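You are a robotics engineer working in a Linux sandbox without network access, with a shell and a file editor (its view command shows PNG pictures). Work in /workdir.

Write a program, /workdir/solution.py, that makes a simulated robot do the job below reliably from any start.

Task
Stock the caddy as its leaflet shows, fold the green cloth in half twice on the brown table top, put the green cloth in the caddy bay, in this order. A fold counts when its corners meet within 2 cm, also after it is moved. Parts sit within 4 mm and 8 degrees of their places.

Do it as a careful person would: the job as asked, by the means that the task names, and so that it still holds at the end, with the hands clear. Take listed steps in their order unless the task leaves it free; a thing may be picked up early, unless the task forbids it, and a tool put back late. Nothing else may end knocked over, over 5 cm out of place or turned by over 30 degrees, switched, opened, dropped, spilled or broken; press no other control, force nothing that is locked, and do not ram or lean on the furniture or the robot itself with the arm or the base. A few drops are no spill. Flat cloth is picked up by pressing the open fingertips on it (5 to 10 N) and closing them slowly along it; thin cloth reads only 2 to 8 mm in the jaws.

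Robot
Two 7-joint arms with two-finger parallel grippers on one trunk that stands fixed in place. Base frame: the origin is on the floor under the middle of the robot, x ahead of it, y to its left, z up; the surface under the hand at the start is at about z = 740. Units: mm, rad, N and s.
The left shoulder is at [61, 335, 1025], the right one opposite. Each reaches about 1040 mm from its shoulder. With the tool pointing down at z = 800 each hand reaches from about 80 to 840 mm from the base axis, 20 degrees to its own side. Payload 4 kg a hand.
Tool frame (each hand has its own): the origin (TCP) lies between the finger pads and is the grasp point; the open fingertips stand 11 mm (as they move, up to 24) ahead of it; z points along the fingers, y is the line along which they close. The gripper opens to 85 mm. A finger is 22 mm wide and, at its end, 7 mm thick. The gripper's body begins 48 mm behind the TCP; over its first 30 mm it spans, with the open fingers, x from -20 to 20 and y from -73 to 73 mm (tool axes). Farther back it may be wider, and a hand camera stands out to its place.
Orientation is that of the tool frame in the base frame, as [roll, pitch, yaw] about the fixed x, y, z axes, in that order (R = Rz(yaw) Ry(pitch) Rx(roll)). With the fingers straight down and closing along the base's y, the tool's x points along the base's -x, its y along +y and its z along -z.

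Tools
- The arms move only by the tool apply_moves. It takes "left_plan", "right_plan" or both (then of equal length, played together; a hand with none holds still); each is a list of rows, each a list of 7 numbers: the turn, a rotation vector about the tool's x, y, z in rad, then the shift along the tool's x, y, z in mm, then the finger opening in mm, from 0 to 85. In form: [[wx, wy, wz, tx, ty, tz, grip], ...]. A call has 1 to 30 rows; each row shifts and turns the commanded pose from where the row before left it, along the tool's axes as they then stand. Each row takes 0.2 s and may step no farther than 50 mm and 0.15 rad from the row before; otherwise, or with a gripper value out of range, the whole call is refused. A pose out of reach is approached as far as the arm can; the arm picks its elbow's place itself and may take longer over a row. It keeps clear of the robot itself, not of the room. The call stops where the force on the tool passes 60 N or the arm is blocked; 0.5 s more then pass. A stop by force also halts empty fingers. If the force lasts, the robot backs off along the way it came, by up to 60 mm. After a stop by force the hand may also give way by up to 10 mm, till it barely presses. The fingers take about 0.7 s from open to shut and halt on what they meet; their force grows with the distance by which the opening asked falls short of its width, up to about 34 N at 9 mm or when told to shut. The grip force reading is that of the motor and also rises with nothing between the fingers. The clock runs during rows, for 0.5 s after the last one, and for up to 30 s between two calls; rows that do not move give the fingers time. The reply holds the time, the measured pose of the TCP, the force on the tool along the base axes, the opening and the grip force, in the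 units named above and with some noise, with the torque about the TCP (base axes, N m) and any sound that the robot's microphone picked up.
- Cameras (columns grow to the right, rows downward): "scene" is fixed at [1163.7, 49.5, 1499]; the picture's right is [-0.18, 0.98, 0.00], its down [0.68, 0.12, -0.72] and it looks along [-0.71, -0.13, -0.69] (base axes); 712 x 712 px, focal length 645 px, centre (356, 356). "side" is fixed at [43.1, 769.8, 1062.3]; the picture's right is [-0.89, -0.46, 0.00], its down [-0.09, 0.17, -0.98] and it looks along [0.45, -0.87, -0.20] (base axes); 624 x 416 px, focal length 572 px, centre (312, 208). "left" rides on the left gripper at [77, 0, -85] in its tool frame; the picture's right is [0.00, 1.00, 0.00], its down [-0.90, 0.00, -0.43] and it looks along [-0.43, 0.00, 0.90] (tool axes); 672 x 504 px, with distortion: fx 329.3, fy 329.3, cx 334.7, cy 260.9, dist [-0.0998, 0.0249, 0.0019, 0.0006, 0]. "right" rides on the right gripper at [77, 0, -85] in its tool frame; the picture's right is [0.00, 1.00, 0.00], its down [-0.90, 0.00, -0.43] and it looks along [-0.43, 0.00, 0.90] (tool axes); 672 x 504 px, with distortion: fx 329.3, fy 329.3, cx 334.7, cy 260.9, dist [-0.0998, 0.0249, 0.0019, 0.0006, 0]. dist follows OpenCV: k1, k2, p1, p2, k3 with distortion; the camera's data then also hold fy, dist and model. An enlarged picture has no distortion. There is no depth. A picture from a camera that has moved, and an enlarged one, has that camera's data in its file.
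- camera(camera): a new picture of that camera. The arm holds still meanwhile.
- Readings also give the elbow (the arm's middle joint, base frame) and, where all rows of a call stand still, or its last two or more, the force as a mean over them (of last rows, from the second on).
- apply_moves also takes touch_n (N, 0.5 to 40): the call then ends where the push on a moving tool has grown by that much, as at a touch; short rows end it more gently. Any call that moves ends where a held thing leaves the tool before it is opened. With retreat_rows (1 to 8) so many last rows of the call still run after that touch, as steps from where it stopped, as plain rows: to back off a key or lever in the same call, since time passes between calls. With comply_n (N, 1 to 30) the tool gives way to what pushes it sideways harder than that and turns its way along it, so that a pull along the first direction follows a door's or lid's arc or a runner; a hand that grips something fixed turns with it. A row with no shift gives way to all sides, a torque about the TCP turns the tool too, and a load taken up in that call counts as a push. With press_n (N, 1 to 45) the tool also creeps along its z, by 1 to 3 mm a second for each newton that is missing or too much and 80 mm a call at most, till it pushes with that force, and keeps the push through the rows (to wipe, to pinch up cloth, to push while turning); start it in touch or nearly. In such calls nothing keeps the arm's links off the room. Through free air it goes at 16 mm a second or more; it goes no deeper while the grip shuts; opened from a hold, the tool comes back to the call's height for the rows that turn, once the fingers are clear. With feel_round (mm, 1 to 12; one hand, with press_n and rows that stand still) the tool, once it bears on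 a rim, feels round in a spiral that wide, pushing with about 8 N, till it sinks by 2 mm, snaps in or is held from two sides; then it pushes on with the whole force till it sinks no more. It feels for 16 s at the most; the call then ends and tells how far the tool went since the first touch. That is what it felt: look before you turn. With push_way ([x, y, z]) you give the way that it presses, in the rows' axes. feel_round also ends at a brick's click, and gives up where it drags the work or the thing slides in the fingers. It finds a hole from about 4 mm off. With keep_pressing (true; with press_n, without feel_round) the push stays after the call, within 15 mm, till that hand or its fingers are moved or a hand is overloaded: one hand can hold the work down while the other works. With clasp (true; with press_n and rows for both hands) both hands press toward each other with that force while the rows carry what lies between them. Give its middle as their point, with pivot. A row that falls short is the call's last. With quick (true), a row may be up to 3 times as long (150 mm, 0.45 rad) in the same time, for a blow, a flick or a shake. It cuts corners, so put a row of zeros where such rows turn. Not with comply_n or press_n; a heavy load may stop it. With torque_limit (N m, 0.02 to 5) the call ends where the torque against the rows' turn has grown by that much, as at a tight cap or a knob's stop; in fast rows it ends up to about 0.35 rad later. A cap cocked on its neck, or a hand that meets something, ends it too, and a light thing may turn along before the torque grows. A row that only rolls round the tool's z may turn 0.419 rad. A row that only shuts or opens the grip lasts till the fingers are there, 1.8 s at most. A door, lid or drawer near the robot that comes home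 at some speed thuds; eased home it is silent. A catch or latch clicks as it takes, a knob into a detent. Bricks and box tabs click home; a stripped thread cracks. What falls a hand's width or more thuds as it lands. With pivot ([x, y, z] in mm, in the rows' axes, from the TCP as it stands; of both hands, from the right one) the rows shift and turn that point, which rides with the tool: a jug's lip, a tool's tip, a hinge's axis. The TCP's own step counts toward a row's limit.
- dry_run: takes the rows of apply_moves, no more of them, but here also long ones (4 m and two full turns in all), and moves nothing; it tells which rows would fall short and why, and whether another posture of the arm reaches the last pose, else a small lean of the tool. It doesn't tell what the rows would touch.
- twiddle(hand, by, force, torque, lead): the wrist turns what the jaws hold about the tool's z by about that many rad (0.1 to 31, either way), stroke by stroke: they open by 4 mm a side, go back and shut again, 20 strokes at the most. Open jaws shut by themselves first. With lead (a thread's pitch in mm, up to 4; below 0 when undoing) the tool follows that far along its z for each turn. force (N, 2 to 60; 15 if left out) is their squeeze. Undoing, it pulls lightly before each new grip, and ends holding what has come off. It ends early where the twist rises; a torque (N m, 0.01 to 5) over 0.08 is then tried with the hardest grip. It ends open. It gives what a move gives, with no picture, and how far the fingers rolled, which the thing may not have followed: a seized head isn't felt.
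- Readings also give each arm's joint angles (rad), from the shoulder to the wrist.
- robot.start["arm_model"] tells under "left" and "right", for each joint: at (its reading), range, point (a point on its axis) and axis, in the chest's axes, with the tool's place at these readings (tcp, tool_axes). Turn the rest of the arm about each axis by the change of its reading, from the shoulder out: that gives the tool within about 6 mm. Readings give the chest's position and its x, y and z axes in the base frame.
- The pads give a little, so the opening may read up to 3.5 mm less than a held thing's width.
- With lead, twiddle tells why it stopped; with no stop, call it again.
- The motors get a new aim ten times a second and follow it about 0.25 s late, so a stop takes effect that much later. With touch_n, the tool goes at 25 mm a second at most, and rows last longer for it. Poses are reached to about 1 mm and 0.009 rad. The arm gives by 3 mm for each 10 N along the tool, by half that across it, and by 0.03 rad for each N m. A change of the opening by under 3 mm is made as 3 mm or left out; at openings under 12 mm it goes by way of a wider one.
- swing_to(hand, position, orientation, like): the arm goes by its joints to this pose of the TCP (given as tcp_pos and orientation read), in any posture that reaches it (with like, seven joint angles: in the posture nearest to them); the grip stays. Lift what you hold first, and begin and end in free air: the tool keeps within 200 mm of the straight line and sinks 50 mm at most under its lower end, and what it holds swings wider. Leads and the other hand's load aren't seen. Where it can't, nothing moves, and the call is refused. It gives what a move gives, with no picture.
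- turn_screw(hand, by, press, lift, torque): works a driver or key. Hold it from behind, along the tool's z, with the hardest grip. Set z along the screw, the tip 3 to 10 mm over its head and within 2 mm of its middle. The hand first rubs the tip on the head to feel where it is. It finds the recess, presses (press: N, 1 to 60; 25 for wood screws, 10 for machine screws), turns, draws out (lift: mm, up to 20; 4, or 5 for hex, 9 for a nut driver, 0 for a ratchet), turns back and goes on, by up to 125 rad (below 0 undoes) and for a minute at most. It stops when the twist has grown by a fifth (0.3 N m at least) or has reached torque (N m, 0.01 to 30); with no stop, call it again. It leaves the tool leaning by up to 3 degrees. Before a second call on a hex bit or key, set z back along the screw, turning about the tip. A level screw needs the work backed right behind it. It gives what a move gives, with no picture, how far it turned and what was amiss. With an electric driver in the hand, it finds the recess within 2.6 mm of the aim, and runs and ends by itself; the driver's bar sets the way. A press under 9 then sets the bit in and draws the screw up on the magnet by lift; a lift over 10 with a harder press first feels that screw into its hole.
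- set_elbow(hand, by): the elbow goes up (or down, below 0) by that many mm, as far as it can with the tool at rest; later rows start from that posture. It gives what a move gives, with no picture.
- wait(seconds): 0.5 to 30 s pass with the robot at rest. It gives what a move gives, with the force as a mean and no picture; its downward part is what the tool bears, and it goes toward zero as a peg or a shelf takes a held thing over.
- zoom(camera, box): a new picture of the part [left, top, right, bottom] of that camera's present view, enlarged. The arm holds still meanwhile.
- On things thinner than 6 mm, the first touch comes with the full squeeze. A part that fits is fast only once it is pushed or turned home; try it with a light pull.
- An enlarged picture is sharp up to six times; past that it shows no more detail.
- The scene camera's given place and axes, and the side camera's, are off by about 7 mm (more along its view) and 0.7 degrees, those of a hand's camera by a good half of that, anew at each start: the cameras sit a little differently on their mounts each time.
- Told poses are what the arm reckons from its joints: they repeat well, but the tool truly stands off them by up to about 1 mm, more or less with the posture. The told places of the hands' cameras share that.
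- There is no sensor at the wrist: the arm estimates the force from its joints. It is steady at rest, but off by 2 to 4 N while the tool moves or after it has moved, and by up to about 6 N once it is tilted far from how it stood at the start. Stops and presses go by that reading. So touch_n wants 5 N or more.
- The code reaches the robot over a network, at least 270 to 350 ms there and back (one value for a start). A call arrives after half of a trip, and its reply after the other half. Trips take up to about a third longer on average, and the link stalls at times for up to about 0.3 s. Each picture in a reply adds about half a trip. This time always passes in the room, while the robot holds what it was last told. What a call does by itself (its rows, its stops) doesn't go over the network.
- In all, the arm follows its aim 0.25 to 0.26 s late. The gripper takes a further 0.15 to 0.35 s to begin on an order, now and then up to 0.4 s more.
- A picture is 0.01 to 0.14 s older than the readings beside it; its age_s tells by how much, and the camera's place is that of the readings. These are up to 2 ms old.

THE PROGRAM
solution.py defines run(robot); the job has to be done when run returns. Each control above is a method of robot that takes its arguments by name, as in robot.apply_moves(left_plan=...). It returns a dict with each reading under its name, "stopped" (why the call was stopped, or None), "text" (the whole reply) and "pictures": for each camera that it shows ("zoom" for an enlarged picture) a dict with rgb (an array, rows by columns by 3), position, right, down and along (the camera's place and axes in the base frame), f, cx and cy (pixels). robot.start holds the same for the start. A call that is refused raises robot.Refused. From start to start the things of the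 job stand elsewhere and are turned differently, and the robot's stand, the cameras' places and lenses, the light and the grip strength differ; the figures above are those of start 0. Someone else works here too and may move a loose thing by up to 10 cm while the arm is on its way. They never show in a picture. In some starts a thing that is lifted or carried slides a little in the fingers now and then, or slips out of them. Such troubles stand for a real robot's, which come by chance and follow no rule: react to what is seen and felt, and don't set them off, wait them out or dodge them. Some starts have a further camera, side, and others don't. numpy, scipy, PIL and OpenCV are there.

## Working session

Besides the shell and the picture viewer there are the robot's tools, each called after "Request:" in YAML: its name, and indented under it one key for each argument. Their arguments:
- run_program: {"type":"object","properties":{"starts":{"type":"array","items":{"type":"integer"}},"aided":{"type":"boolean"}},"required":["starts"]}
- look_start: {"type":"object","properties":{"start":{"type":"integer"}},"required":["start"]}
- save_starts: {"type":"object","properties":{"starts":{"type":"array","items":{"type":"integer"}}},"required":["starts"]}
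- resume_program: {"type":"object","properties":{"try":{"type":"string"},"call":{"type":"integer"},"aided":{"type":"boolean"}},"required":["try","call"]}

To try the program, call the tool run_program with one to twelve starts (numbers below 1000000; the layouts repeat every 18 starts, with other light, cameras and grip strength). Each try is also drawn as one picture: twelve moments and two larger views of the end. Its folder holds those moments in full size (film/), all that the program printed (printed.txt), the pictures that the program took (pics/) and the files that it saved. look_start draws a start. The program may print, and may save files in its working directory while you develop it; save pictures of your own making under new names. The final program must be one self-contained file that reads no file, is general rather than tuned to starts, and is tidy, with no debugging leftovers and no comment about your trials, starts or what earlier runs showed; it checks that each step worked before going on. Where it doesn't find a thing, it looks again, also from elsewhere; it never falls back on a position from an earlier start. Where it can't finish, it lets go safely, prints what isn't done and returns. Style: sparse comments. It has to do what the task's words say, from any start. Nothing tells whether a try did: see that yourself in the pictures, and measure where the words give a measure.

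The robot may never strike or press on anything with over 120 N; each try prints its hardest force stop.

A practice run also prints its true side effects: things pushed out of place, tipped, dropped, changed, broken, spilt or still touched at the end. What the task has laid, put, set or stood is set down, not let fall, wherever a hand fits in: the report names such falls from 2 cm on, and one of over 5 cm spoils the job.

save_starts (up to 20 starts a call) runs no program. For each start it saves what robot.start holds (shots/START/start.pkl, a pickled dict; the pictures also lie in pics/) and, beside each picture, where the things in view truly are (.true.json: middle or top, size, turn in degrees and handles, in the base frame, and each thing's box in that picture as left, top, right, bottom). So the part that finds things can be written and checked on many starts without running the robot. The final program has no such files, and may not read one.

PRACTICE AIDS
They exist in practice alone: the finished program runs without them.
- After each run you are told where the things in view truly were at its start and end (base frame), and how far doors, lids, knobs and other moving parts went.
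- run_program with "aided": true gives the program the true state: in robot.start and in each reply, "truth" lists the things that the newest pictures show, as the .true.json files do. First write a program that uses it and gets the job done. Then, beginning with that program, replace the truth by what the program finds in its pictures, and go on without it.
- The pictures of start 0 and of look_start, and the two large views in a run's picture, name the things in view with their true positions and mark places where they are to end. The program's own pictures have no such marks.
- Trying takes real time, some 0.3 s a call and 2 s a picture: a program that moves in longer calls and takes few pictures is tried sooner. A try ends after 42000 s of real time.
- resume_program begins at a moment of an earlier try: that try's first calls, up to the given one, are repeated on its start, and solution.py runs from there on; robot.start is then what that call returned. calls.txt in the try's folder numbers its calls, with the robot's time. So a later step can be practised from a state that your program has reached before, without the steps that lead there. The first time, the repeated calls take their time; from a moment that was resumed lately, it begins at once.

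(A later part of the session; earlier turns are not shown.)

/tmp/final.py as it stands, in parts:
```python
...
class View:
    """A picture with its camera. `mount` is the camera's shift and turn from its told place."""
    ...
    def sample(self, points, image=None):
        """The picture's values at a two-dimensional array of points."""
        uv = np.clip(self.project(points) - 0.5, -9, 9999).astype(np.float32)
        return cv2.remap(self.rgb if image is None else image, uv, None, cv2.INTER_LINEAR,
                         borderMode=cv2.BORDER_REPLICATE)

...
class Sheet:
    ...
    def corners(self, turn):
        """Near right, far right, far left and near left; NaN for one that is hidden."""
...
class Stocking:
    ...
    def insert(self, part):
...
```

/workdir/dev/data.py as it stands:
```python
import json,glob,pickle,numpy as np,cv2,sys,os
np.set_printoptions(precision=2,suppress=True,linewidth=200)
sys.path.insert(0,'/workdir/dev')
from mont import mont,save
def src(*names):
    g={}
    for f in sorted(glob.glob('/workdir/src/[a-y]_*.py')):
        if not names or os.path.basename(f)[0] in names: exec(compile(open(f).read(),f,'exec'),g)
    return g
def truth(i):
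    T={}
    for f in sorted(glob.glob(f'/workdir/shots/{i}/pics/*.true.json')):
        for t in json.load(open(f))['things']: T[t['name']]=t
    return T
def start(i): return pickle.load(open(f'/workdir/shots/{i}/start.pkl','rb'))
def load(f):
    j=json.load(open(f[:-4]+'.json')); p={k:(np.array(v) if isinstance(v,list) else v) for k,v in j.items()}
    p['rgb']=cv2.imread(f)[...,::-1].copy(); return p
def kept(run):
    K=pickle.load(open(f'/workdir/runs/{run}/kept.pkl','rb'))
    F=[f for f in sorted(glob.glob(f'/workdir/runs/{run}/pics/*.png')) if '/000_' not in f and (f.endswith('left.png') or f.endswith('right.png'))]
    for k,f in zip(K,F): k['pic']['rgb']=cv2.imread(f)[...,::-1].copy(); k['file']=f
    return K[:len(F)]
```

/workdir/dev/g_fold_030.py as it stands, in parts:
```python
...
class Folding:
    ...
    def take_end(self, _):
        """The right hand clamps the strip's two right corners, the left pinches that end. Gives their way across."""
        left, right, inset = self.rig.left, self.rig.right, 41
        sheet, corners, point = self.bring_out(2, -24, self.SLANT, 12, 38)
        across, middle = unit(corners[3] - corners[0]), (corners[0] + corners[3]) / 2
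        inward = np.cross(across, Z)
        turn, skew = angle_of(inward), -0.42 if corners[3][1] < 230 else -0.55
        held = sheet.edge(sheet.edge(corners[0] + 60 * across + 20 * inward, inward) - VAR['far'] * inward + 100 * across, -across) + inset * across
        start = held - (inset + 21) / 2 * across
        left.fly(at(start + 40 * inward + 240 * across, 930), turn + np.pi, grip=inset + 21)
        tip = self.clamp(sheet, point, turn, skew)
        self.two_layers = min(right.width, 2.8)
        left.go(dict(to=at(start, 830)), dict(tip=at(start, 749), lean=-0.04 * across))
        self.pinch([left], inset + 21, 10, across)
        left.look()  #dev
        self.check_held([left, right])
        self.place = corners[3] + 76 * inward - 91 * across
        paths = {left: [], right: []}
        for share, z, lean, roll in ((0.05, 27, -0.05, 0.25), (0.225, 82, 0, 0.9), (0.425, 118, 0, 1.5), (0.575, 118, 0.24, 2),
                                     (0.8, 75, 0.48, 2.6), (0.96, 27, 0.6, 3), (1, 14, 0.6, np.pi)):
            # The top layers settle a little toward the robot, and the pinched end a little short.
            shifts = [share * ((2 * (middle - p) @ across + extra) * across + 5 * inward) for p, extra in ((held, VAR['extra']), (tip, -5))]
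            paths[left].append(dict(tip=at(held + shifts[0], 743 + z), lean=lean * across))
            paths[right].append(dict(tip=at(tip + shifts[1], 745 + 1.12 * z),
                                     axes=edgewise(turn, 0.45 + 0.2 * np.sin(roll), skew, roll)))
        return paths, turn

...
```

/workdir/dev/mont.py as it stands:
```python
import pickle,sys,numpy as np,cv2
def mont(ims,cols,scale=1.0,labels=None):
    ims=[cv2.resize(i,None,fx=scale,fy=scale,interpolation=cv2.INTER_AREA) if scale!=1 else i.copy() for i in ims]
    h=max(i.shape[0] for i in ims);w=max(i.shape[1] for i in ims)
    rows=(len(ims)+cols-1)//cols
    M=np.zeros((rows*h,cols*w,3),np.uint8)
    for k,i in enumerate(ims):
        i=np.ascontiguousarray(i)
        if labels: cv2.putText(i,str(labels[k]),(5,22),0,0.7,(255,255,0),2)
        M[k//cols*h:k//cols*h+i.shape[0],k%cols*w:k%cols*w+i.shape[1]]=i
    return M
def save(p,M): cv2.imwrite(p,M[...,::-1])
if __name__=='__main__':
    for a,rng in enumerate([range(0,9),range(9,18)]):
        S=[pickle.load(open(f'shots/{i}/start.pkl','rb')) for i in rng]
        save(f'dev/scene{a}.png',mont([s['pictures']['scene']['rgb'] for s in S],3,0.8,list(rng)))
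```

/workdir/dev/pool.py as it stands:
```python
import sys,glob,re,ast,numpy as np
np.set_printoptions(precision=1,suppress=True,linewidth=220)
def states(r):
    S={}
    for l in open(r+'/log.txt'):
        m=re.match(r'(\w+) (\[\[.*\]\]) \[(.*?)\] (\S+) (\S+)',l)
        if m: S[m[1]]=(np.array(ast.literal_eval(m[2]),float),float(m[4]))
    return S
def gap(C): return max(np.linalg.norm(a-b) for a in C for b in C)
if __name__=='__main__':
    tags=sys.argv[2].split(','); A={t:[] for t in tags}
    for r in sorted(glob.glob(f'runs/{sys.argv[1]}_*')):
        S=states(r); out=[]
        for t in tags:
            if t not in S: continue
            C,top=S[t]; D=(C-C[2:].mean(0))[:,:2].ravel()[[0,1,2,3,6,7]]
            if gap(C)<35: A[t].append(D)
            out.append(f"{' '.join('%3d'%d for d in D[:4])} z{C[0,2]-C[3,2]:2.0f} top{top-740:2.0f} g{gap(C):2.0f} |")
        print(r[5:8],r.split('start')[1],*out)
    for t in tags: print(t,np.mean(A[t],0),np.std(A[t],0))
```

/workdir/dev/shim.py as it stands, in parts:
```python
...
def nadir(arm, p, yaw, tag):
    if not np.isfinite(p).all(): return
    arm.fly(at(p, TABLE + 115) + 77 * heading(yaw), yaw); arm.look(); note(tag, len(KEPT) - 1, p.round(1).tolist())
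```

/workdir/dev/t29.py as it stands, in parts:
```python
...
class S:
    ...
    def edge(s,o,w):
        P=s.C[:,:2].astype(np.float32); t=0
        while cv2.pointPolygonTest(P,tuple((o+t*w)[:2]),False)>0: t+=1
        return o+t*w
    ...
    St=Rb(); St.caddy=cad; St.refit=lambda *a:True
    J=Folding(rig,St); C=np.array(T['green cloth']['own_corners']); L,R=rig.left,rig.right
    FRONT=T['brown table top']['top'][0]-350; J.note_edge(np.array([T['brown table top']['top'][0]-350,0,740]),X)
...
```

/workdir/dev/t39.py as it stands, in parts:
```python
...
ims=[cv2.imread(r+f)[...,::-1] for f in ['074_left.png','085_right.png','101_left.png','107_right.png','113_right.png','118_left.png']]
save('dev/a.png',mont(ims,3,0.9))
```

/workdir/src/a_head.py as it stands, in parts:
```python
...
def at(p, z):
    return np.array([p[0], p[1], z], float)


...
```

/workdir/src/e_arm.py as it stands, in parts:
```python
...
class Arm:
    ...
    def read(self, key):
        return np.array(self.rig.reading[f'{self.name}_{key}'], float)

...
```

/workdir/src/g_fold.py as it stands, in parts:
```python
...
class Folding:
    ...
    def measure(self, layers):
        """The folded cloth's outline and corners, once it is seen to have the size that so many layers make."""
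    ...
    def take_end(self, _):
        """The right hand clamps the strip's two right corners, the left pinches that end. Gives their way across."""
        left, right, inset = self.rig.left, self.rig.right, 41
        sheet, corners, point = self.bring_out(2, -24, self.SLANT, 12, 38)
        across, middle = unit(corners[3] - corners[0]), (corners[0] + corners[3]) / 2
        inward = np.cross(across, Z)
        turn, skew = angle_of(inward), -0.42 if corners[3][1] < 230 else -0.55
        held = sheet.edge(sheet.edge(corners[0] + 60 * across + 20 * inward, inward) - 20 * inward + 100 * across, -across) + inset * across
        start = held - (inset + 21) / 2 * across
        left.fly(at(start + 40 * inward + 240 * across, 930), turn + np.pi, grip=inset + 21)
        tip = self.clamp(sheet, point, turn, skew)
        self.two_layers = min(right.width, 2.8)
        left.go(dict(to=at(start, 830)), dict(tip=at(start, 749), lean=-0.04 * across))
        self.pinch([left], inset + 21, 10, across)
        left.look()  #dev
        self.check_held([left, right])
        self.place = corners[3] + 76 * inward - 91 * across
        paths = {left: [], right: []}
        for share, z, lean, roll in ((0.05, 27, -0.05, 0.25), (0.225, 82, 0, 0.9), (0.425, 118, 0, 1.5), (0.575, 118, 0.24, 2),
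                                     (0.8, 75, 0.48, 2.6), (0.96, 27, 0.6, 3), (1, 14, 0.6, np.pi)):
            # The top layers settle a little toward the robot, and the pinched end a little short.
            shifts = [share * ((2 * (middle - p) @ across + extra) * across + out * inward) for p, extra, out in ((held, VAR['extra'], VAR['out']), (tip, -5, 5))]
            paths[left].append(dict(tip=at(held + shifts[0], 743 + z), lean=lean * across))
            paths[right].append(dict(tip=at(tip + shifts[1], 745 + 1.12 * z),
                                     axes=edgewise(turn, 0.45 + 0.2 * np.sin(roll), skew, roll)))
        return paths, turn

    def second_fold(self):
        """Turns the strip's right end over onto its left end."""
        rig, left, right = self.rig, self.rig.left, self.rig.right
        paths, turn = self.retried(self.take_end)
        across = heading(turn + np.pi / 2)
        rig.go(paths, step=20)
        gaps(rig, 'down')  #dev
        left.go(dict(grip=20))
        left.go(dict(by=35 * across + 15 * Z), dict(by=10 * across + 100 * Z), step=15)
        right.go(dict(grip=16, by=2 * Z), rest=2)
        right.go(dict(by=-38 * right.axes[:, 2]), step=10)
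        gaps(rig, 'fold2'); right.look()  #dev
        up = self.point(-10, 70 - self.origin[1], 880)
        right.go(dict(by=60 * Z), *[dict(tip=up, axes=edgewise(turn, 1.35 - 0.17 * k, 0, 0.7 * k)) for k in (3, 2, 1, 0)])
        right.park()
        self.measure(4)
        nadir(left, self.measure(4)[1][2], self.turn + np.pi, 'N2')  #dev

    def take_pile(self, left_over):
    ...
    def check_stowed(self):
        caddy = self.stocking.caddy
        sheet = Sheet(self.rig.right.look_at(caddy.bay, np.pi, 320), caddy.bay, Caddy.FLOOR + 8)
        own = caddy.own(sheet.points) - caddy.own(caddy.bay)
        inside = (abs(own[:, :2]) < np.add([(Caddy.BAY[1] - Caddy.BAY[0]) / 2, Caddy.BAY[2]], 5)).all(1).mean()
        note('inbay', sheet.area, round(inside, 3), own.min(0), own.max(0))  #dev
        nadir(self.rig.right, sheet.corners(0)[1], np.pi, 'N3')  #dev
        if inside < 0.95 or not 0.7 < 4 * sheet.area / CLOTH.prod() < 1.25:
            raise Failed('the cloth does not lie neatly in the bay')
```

```bash
cd /workdir; grep -h VAR runs/031_*/log.txt; python3 dev/pool.py 031 fold1,down,fold2,bay 2>/dev/null; grep -E "MISHAP|SHORT|^drawn|^plan|^fold1" runs/031_start{253,271,289,262,260,263}/log.txt | cut -c1-170
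cat > dev/t40.py <<'E'
import sys,re; sys.path.insert(0,'dev')
from data import *
g=src(); g['note']=lambda *a:None; globals().update(g)
ims=[];lab=[]
for r in sorted(glob.glob(f'runs/{sys.argv[1]}_*')):
    K=kept(r[5:]); L=open(r+'/log.txt').read()
    var=' '.join(re.findall(r': (-?[\d.]+)',re.search(r'VAR.*',L)[0]))
    for tag,z in (('N2',746),('N3',752)):
        m=re.search(tag+r' (\d+) ',L)
        if not m: ims.append(np.zeros((325,325,3),np.uint8)); lab.append(''); continue
        k=K[int(m[1])]; v=View(k['pic'],k['mount'],85); c=k['truth']['green cloth']; M=np.array(c['centre'])
        a,b=np.meshgrid(np.arange(130,-130,-0.8),np.arange(130,-130,-0.8),indexing='ij')
        ax=(X,Y) if z==746 else (-Y,X)
        im=v.sample(at(M,z)+a[...,None]*ax[0]+b[...,None]*ax[1]).astype(np.uint8).copy()
        for q in c['own_corners']: cv2.circle(im,(int((130-(q-M)@ax[1])/0.8),int((130-(q-M)@ax[0])/0.8)),2,(255,0,0),-1)
        cv2.line(im,(5,315),(30,315),(255,255,0),2)
        cv2.putText(im,r[-3:]+' '+var,(150,318),0,0.6,(255,255,0),2)
        ims.append(im)
save('dev/a.png',mont(ims,6,0.95))
E
python3 dev/t40.py 031
```

```text
VAR 0 {'extra': 40, 'out': 12}
VAR 1 {'extra': 40, 'out': 12}
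VAR 2 {'extra': 27, 'out': 12}
VAR 3 {'extra': 40, 'out': 5}
VAR 6 {'extra': 27, 'out': 5}
VAR 7 {'extra': 40, 'out': 12}
VAR 8 {'extra': 27, 'out': 12}
VAR 9 {'extra': 40, 'out': 5}
VAR 10 {'extra': 27, 'out': 5}
VAR 11 {'extra': 40, 'out': 12}
VAR 1 {'extra': 27, 'out': 5}
VAR 1 {'extra': 40, 'out': 12}
031 252 -63 -364 -57 -356 z-6 top15 g373 |   5  -9  10 -11 z28 top30 g33 | -10 -13  -1 -11 z 0 top29 g21 |  -3   2 -13  -4 z 1 top31 g17 |
031 253 -60 -362 -56 -356 z-5 top16 g369 |   4  -8  10 -10 z24 top49 g34 | -12  -8  -3  -5 z 1 top50 g17 |   2   2   4  -3 z 1 top40 g 8 |
031 254 -61 -363 -56 -354 z-8 top15 g372 |   5  -5  11  -9 z31 top37 g33 |  -3   6   3   0 z 0 top36 g10 |  15  -5   4 -12 z-2 top30 g18 |
031 255 -63 -363 -56 -357 z-3 top15 g372 |  -1 -13   2 -14 z26 top45 g32 | -16 -14  -6 -10 z 0 top47 g25 |  11   2   0  -4 z-2 top39 g20 |
031 258 -64 -363 -58 -356 z-4 top15 g372 |   5  -3  13  -3 z27 top34 g29 |  -4  -1   4  -2 z 2 top34 g 8 |  15  -1   7 -14 z-2 top35 g18 |
031 259 -61 -363 -55 -356 z-2 top15 g371 |   7  -5  12  -8 z27 top36 g32 |  -7  -3   3  -4 z 1 top36 g10 |  19  -7   3 -12 z-2 top32 g23 |
031 260 -62 -363 -57 -356 z-6 top15 g371 |   2  -8   7  -8 z27 top35 g30 |  -5   0   1  -1 z 0 top36 g 8 |  13   0   5  -8 z-2 top39 g16 |
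031 261 -63 -363 -58 -354 z-11 top15 g372 |  -2  -8   7  -9 z17 top37 g27 |  -9  -4  -2  -5 z 0 top26 g13 |   1   3   0  -3 z 1 top46 g 8 |
031 262 -61 -363 -57 -352 z-16 top15 g373 |  -6  -2   2  -5 z21 top41 g26 | -10   4  -2   1 z-1 top41 g12 |  14   3   8  -7 z-2 top42 g18 |
031 263 -60 -363 -54 -356 z-1 top15 g371 |   6  -8  10 -10 z27 top38 g32 |  -9  -9  -2  -6 z 1 top37 g16 |  -5   3   0  -3 z 1 top36 g 9 |
031 271 -58 -363 -53 -356 z-4 top16 g370 |  -2 -10   3 -11 z23 top34 g27 | -10  -7  -2  -7 z 1 top34 g14 |   1   2  -1  -6 z 1 top34 g 8 |
031 289 -61 -362 -57 -356 z-8 top16 g369 |   2  -7  13 -14 z25 top40 g40 | -12  -8  -3  -7 z 2 top40 g17 |  -8   8  -1  -1 z 1 top40 g13 |
fold1 nan nan
down [ 2.1 -7.5  8.1 -9.2 -1.4 -2.8] [4.2 3.  3.8 2.9 0.4 0.6]
fold2 [-9.2 -4.9 -1.  -4.9 -1.4 -2.7] [3.6 6.2 3.  3.9 0.3 0.7]
bay [ 6.4  0.9  1.5 -6.7 -2.7 -0.6] [8.9 4.  5.3 4.2 0.6 0.4]
runs/031_start253/log.txt:MISHAP a move was stopped: stopped in row 10 (right hand): the held thing left the tool; the commanded pose is now the measured one
runs/031_start253/log.txt:drawn [[472, 15, 741], [768, 54, 741], [739, 405, 742], [435, 379, 741]] [299 305 366 352 473 465] 751.0 1.0 t 182.0 wall 855
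runs/031_start253/log.txt:plan 0.0 [568.3 124.3   0. ]
runs/031_start253/log.txt:fold1 [[402, -46, 737], [406, -40, 736], [464, 318, 741], [461, 315, 742]] [  7   4 366 363 369 359] 756.0 0.53 t 237.7 wall 1495
runs/031_start271/log.txt:drawn [[474, 14, 741], [769, 60, 741], [731, 410, 742], [429, 376, 741]] [299 304 365 352 472 464] 751.0 1.0 t 135.3 wall 586
runs/031_start271/log.txt:plan 0.0 [566.8 123.1   0. ]
runs/031_start271/log.txt:fold1 [[402, -49, 738], [407, -42, 737], [462, 316, 741], [459, 313, 742]] [  9   4 366 362 370 359] 756.0 0.52 t 186.6 wall 1074
runs/031_start289/log.txt:drawn [[473, 15, 741], [769, 61, 741], [732, 410, 742], [429, 378, 741]] [300 305 366 351 472 465] 752.0 1.0 t 138.1 wall 746
runs/031_start289/log.txt:plan 0.0 [567. 125.   0.]
runs/031_start289/log.txt:fold1 [[401, -47, 734], [405, -41, 733], [463, 317, 741], [461, 314, 742]] [  7   4 366 363 369 360] 756.0 0.53 t 187.5 wall 1252
runs/031_start262/log.txt:MISHAP the filler tub is not where it was
runs/031_start262/log.txt:MISHAP a move was stopped: stopped in row 5 (right hand): the held thing left the tool; the commanded pose is now the measured one
runs/031_start262/log.txt:plan 0.0 [465.7  16.1   0. ]
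runs/031_start262/log.txt:fold1 [[300, -157, 726], [304, -146, 724], [363, 210, 741], [360, 203, 742]] [ 12   8 365 361 373 354] 755.0 0.53 t 213.1 wall 1322
runs/031_start260/log.txt:MISHAP the filler tub is not where it was
runs/031_start260/log.txt:plan 0.0 [467.9  -5.5   0. ]
runs/031_start260/log.txt:fold1 [[300, -178, 736], [305, -171, 733], [363, 188, 741], [361, 182, 742]] [  9   6 365 364 371 358] 755.0 0.53 t 170.7 wall 1087
runs/031_start263/log.txt:plan 0.0 [469.8 -31.8   0. ]
runs/031_start263/log.txt:fold1 [[302, -205, 741], [308, -198, 736], [364, 161, 741], [361, 156, 742]] [ 10   6 366 363 371 358] 755.0 0.54 t 157.8 wall 1050
```

View /workdir/dev/a.png

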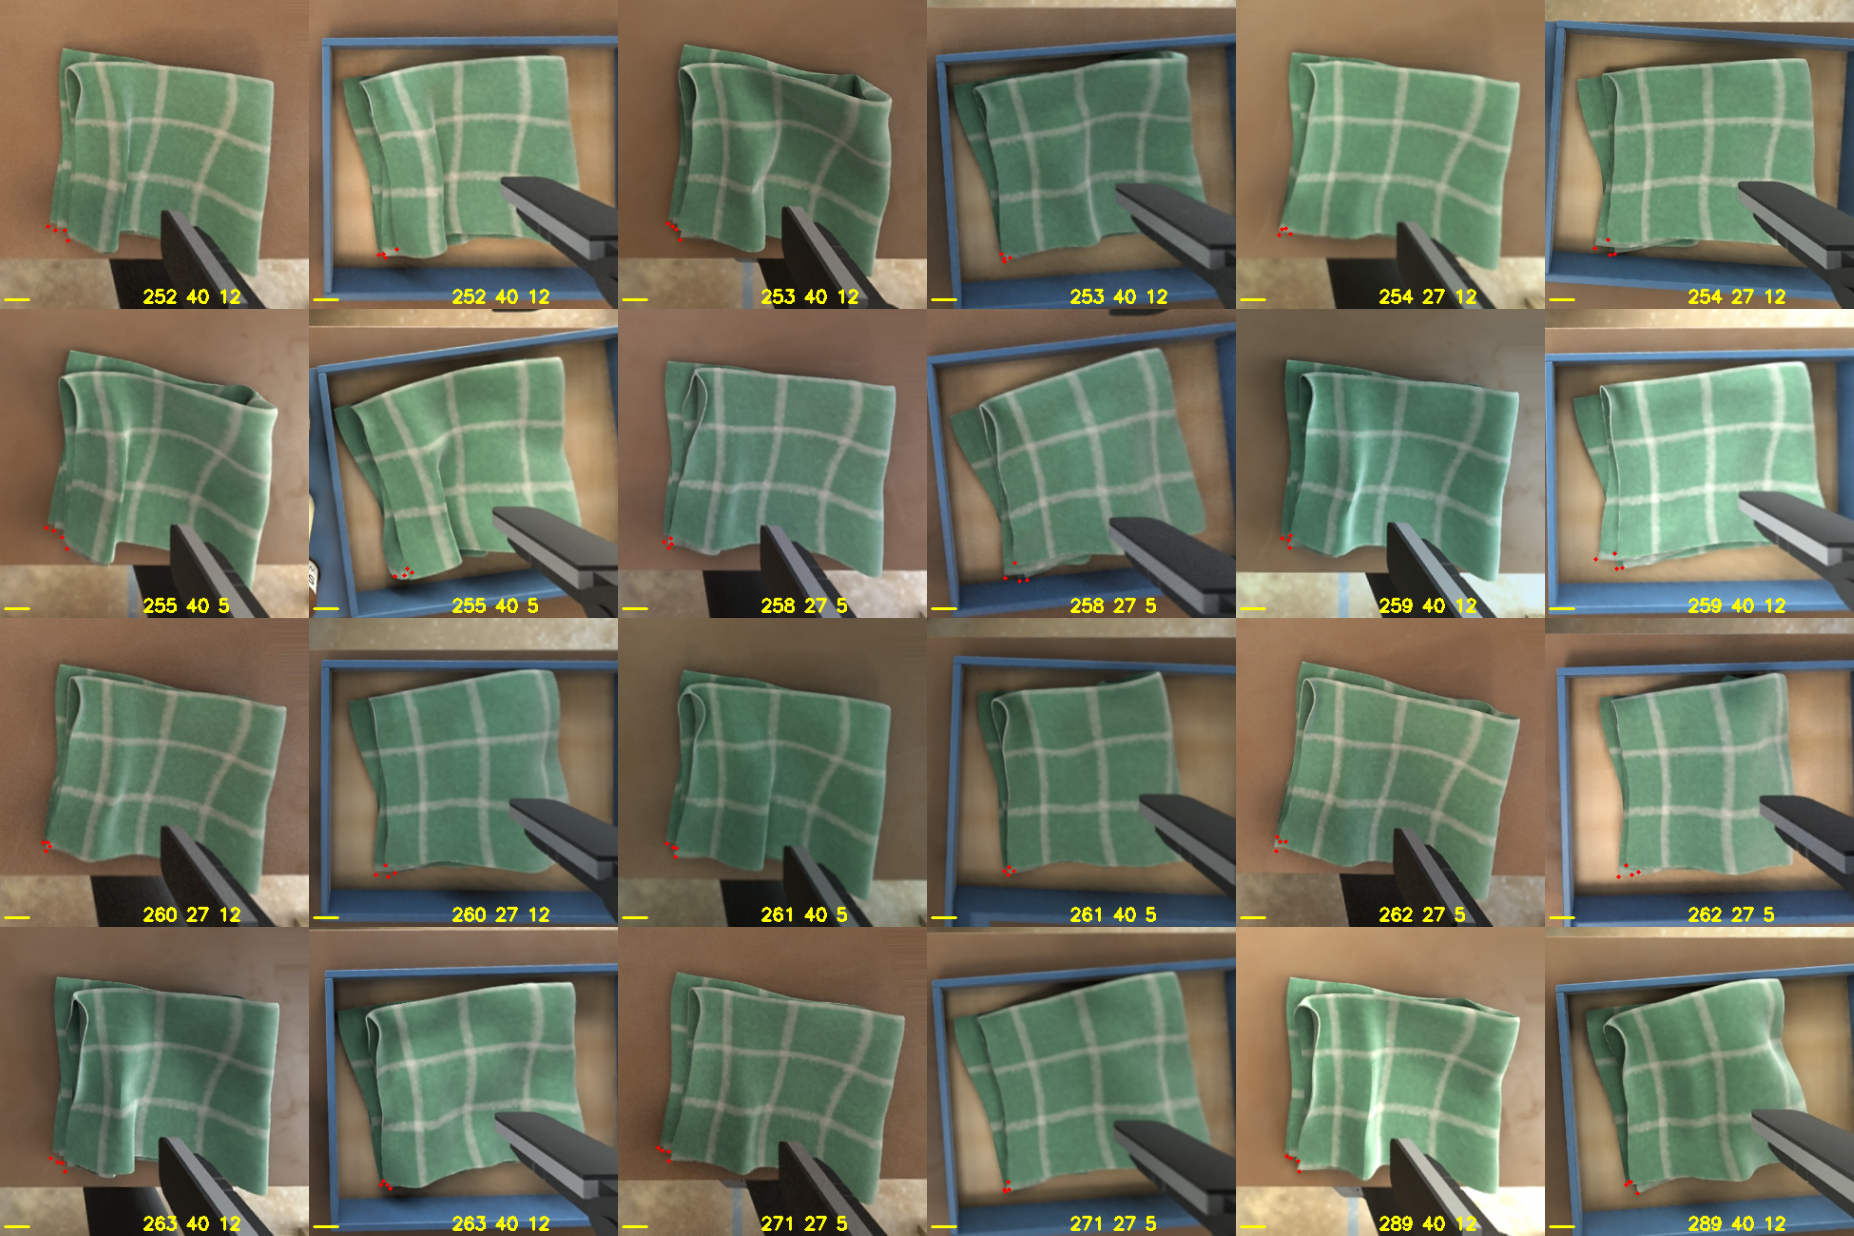

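```bash
cd /workdir; python3 - <<'E'
s=open('src/g_fold.py').read()
old=s[s.index("            shifts = [share"):s.index("            paths[left].append")]
s=s.replace(old,'''            shifts = [share * ((2 * (middle - p) @ across + extra) * across + 5 * inward)
                      for p, extra in ((held, 15), (tip, -5))]
''')
s=s.replace('''        held = sheet.edge(sheet.edge(corners[0] + 60 * across + 20 * inward, inward) - 20 * inward + 100 * across, -across) + inset * across
''','''        crease = sheet.edge(corners[0] + 60 * across + 20 * inward, inward)
        held = sheet.edge(crease - 20 * inward + 100 * across, -across) + inset * across
''')
s=s.replace("        nadir(left, self.measure(4)[1][2], self.turn + np.pi, 'N2')  #dev\n","").replace("        nadir(self.rig.right, sheet.corners(0)[1], np.pi, 'N3')  #dev\n","")
open('src/g_fold.py','w').write(s)
E
cat src/a_head.py src/b_view.py src/c_caddy.py | grep -v '#dev$'
```

```text
"""Stocks the caddy, folds the green cloth twice and lays it in the caddy's bay."""
from contextlib import suppress
from functools import partial
from itertools import product

import cv2
import numpy as np
from scipy.ndimage import maximum_filter1d
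from scipy.optimize import least_squares
from scipy.spatial.transform import Rotation

X, Y, Z = np.eye(3)
TABLE = 740.0
HANDS = ('left', 'right')


class Failed(Exception):
    """The job cannot go on."""


class Mishap(Failed):
    """A step went wrong, and may be tried again."""


def at(p, z):
    return np.array([p[0], p[1], z], float)


def unit(v):
    return v / np.linalg.norm(v)


def dist(p, q):
    return float(np.hypot(p[0] - q[0], p[1] - q[1]))


def heading(angle):
    return np.array([np.cos(angle), np.sin(angle), 0.0])


def angle_of(v):
    return float(np.arctan2(v[1], v[0]))


def wrap(angle, period=2 * np.pi):
    return (angle + period / 2) % period - period / 2


def rotation(vector):
    return cv2.Rodrigues(np.array(vector, float))[0]


def ring(n):
    a = np.arange(n) * 2 * np.pi / n
    return np.c_[np.cos(a), np.sin(a), 0 * a]


def tip_reach(grip):
    """How far the fingertips stand ahead of the TCP at this opening."""
    return float(np.interp(grip, [0, 15, 30, 40, 50, 55, 71, 85], [24, 23.9, 23.3, 22.1, 20.6, 19.8, 15.8, 11]))


# ---------------------------------------------------------------- pictures

# Colours, told by log(red / green), log(blue / green) and the log of the brightness against the picture's median.
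TONES = {
    'red': lambda a, b, light: (a + b > 0.24) & (a > 0.4),
    'yellow': lambda a, b, light: (2 * a + b < -0.08) & (a > -0.08) & (b < -0.22),
    'grey': lambda a, b, light: (b - a > -0.3) & (b - a < 0.2) & (b > -0.2) & (a > -0.13) & (light < 0.05),
    'blue': lambda a, b, light: (b - a > 0.27) & (b > 0.08),
    'green': lambda a, b, light: (a < -0.04) & (a + b < -0.17),
}
CONTRASTS = {'red': (1, -1.75, 0.75), 'yellow': (-0.6, 1.5, -1), 'grey': (-1, 0, 1), 'blue': (-1, 0, 1)}
MOUNT_SPREAD = np.array([3, 3, 7, 0.005, 0.005, 0.005])


class View:
    """A picture with its camera. `mount` is the camera's shift and turn from its told place."""

    def __init__(self, picture, mount=None, grip=None):
        self.rgb = picture['rgb'].astype(np.float32)
        self.told = np.array(picture['position'], float)
        self.axes = np.array([picture['right'], picture['down'], picture['along']], float).T
        self.focal = np.array([picture['f'], picture.get('fy', picture['f'])], float)
        self.centre = np.array([picture['cx'], picture['cy']], float)
        self.lens = np.array(picture.get('dist', np.zeros(5)), float)
        self.mount = np.zeros(6) if mount is None else mount
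        self.clear = np.pad(np.ones(np.subtract(self.rgb.shape[:2], 4), bool), 2)
        if grip is not None:
            self.clear &= ~self.fingers(grip)
        r, g, b = np.log(cv2.GaussianBlur(self.rgb, (0, 0), 0.8) + 4).transpose(2, 0, 1)
        self.hues, self.shades, self.tones = (r - g, b - g, g - np.median(g)), 40 * np.log(self.rgb + 10), {}

    def pose(self, mount=None):
        mount = self.mount if mount is None else mount
        return self.told + self.axes @ mount[:3], self.axes @ rotation(mount[3:])

    @property
    def eye(self):
        return self.pose()[0]

    def local(self, points):
        eye, axes = self.pose()
        return (np.asarray(points, float) - eye) @ axes

    def project(self, points):
        d = self.local(points)
        depth = np.maximum(d[..., 2], 1.0)
        x, y = d[..., 0] / depth, d[..., 1] / depth
        k1, k2, p1, p2, k3 = self.lens
        r = np.minimum(x * x + y * y, 3.0)
        x, y = x * k + 2 * p1 * x * y + p2 * (r + 2 * x * x), y * k + p1 * (r + 2 * y * y) + 2 * p2 * x * y
        return np.stack([x, y], -1) * self.focal + self.centre

    def ray(self, pixel):
        """The point one unit ahead of the camera, in its frame, that this pixel shows."""
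        matrix = np.array([[self.focal[0], 0, self.centre[0]], [0, self.focal[1], self.centre[1]], [0, 0, 1]])
        return np.append(cv2.undistortPoints(np.array([[pixel]], float), matrix, self.lens), 1.0)

    def sample(self, points, image=None):
        """The picture's values at a two-dimensional array of points."""
        uv = np.clip(self.project(points) - 0.5, -9, 9999).astype(np.float32)
        return cv2.remap(self.rgb if image is None else image, uv, None, cv2.INTER_LINEAR,
                         borderMode=cv2.BORDER_REPLICATE)

    def fingers(self, grip):
        """Mask of the pixels in which a hand camera sees the fingers, with some margin."""
        v, u = np.indices(self.rgb.shape[:2])
        right, down = (u - self.centre[0]) / self.focal[0], (v - self.centre[1]) / self.focal[1]
        right, down = (1 - self.lens[0] * (right ** 2 + down ** 2)) * np.array([right, down])
        inward, mask = np.maximum(0.902 * down + 0.431, 1e-6), False
        for gap in (64, 77, 90):
            y, z = abs(right) * gap / inward, (0.902 - 0.431 * down) * gap / inward - 85
            outer = grip / 2 + np.interp(z, [-45, -38, -10, 10], [70, 44, 30, 19])
            mask = mask | (z < tip_reach(grip) + 3) & (y > grip / 2 - 4) & (y < outer)
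        return mask

    def shows(self, points):
        """Which points lie in the picture and not behind the hand's own fingers."""
        uv = np.clip(np.nan_to_num(self.project(points)), 0, np.subtract(self.clear.shape[::-1], 1)).astype(int)
        return self.clear[uv[..., 1], uv[..., 0]]

    def hull(self, points):
        return cv2.convexHull(self.project(points).astype(np.float32))

    def hidden(self, points, covers):
        """Which points fall within the picture of one of these convex bodies, each given by points."""
        hulls = [self.hull(cover) for cover in covers if self.local(cover)[:, 2].min() > 40]
        return np.array([any(cv2.pointPolygonTest(hull, tuple(pixel), False) > 0 for hull in hulls)
                         for pixel in self.project(points)])

    def lift(self, local, z, mount=None):
        """Where the rays through points in the camera's frame meet the height z."""
        eye, axes = self.pose(mount)
        rays = local @ axes.T
        return eye + rays * ((z - eye[2]) / rays[..., 2])[..., None]

    def tone(self, name):
        """Mask of the pixels that have the named colour."""
        if name not in self.tones:
            self.tones[name] = TONES[name](*self.hues).astype(np.float32)
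        return self.tones[name]

    def contrast(self, name):
        """A grey picture in which the named colour is bright against what surrounds it."""
        return self.rgb @ np.array(CONTRASTS[name], np.float32)

    def edges(self, points, normals, image, reach, least):
        """Finds along each normal where a grey `image` falls, or a colour one changes, most steeply.

        Gives the hits and which of them are sound."""
        def fall(a, b):
            return a - b if image.ndim == 2 else np.linalg.norm(a - b, axis=-1)

        steps = np.linspace(-reach, reach, 41)
        line = points[:, None] + steps[:, None] * normals[:, None]
        values = cv2.GaussianBlur(self.sample(line, image), (9, 1), 1.6)
        slope = fall(values[:, :-2], values[:, 2:])
        best = np.clip(np.argmax(slope, 1), 1, 37)
        rows = np.arange(len(points))
        before, peak, after = (slope[rows, best + k] for k in (-1, 0, 1))
        nudge = np.clip((after - before) / (2 * np.maximum(2 * peak - before - after, 1e-6)), -1, 1)
        hits = points + ((best + nudge - 19) * reach / 20)[:, None] * normals
        drop = fall(values[rows, np.maximum(best - 7, 0)], values[rows, np.minimum(best + 9, 40)])
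        return hits, (drop > least) & (best > 1) & (best < 37) & self.shows(hits)


def grid(low, high, pitch, z):
    """Points of a level grid, indexed [x, y]."""
    x, y = np.meshgrid(np.arange(low[0], high[0], pitch), np.arange(low[1], high[1], pitch), indexing='ij')
    return np.stack([x, y, np.full(x.shape, float(z))], -1)


# ---------------------------------------------------------------- the caddy

class Caddy:
    """The caddy's place. Its own x runs from the block with the holes toward the bay."""
    HALF = (162.5, 100.0)
    BAY = (-86.8, 157.0, 94.4)
    FLOOR, BLOCK, RIM, PEG_TOP = 746.0, 762.0, 770.0, 807.0
    HOLES = ((-127.6, 60.1, 24.4), (-127.6, -62.0, 15.5))
    PEG = (-127.3, -6.0)

    def __init__(self, x, y, turn):
        self.pose = np.array([x, y, turn], float)
        self.centre = np.array([x, y, 0.0])
        self.axes = rotation([0, 0, turn])

    def point(self, x, y, z):
        return self.centre + self.axes @ [x, y, z]

    def own(self, points):
        return (np.asarray(points) - self.centre) @ self.axes

    @property
    def bay(self):
        return self.point((self.BAY[0] + self.BAY[1]) / 2, 0, self.FLOOR)

    def floor(self, point):
        """The height of what bears a thing at this place."""
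        own = self.own(point)
        if max(abs(own[:2]) / self.HALF) > 1:
            return TABLE
        sunk = own[0] > self.BAY[0] or any(dist(own, hole) < hole[2] - 8 for hole in self.HOLES)
        return self.FLOOR if sunk else self.BLOCK

    def outline(self, view):
        """Points on the border of the blue paint as the camera sees it, with their outward normals."""
        (length, width), (near, far, inner) = self.HALF, self.BAY
        sides = [((-length, -85), (-length, 85), (-1, 0), self.BLOCK), ((length, -85), (length, 85), (1, 0), self.RIM),
                 ((near, -70), (near, 70), (1, 0), self.RIM), ((far, -70), (far, 70), (-1, 0), self.RIM)]
        for s in (1, -1):
            sides += [((-75, s * width), (150, s * width), (0, s), self.RIM),
                      ((-155, s * width), (-105, s * width), (0, s), self.BLOCK),
                      ((-65, s * inner), (135, s * inner), (0, -s), self.RIM)]
        rows = [[*p, *n, top, self.FLOOR] for a, b, n, top in sides for p in np.linspace(a, b, 12)]
        rows += [[x + r * n[0], y + r * n[1], -n[0], -n[1], self.BLOCK, self.BLOCK]
                 for x, y, r in self.HOLES for n in ring(32)]
        rows = np.array(rows)
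        points, normals = rows[:, :2] @ self.axes.T[:2] + self.centre, rows[:, 2:4] @ self.axes.T[:2]
        facing = ((view.told - points) * normals).sum(1) > 0
        points[:, 2] = np.where(facing, rows[:, 5], rows[:, 4])
        return points + normals * view.local(points)[:, 2:] * 0.2 / view.focal[0], normals


def spot_caddy(views):
    """Matches the caddy's plan against the blue in the pictures."""
    cells = grid((200, -750), (1050, 600), 4, 764)
    blue = sum(v.sample(cells, v.tone('blue')) * v.shows(cells) for v in views).astype(np.float32)
    patch = grid((-216, -216), (217, 217), 4, 0)
    best = (0, None)
    for turn in np.arange(0, 2 * np.pi, 0.06):
        x, y = np.moveaxis(Caddy(0, 0, turn).own(patch)[..., :2], -1, 0)
        outside = np.maximum(abs(x) - Caddy.HALF[0], abs(y) - Caddy.HALF[1])
        paint = (outside < 4) & ((outside > -11) | (x < Caddy.BAY[0]))
        kernel = paint - 0.6 * (~paint & (outside < 22))
        score = cv2.filter2D(blue, -1, (kernel / paint.sum()).astype(np.float32), borderType=cv2.BORDER_CONSTANT)
        k = np.unravel_index(np.argmax(score), score.shape)
        if score[k] > best[0]:
            best = (score[k], Caddy(*cells[k][:2], turn))
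    return best[1] if best[0] > 0.3 else None


def fit_caddy(caddy, views, reaches, mount=None, covers=()):
    """Snaps the caddy to the pictures' edges, and with it the camera's `mount` if given. None if it won't fit."""
    free = 3 if mount is None else 9
    images = [v.contrast('blue') for v in views]
    for reach in reaches:
        found, expected = [], 0
        for view, image in zip(views, images):
            points, normals = caddy.outline(view)
            shown = view.shows(points) & ~view.hidden(points, covers)
            hits, sound = view.edges(points, normals, image, reach, 18)
            sound &= shown
            expected += ((normals[shown] @ caddy.axes)[:, :2] ** 2).sum(0)
            found.append((view, view.local(hits[sound]), caddy.own(points[sound]), normals[sound] @ caddy.axes))
        if sum(len(f[1]) for f in found) < 20:
            return None

        def misses(x):
            trial, shift = Caddy(*x[:3]), None if mount is None else x[3:]
            return np.concatenate([((trial.own(v.lift(rays, p[:, 2], shift)) - p) * n).sum(1)
                                   for v, rays, p, n in found] + [x[3:] / MOUNT_SPREAD[:free - 3]] * 4)

        start = caddy.pose if mount is None else np.r_[caddy.pose, mount]
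        fit = least_squares(misses, start, loss='cauchy', f_scale=reach / 6,
                            x_scale=np.r_[3, 3, 0.02, MOUNT_SPREAD][:free])
        caddy = Caddy(*fit.x[:3])
        if mount is not None:
            mount[:] = fit.x[3:]
    normals = np.concatenate([f[3] for f in found])
    agreeing = (normals[abs(fit.fun[:len(normals)]) < 1.2, :2] ** 2).sum(0)
    return caddy if np.all(agreeing > np.maximum(0.55 * expected, 4)) else None
```

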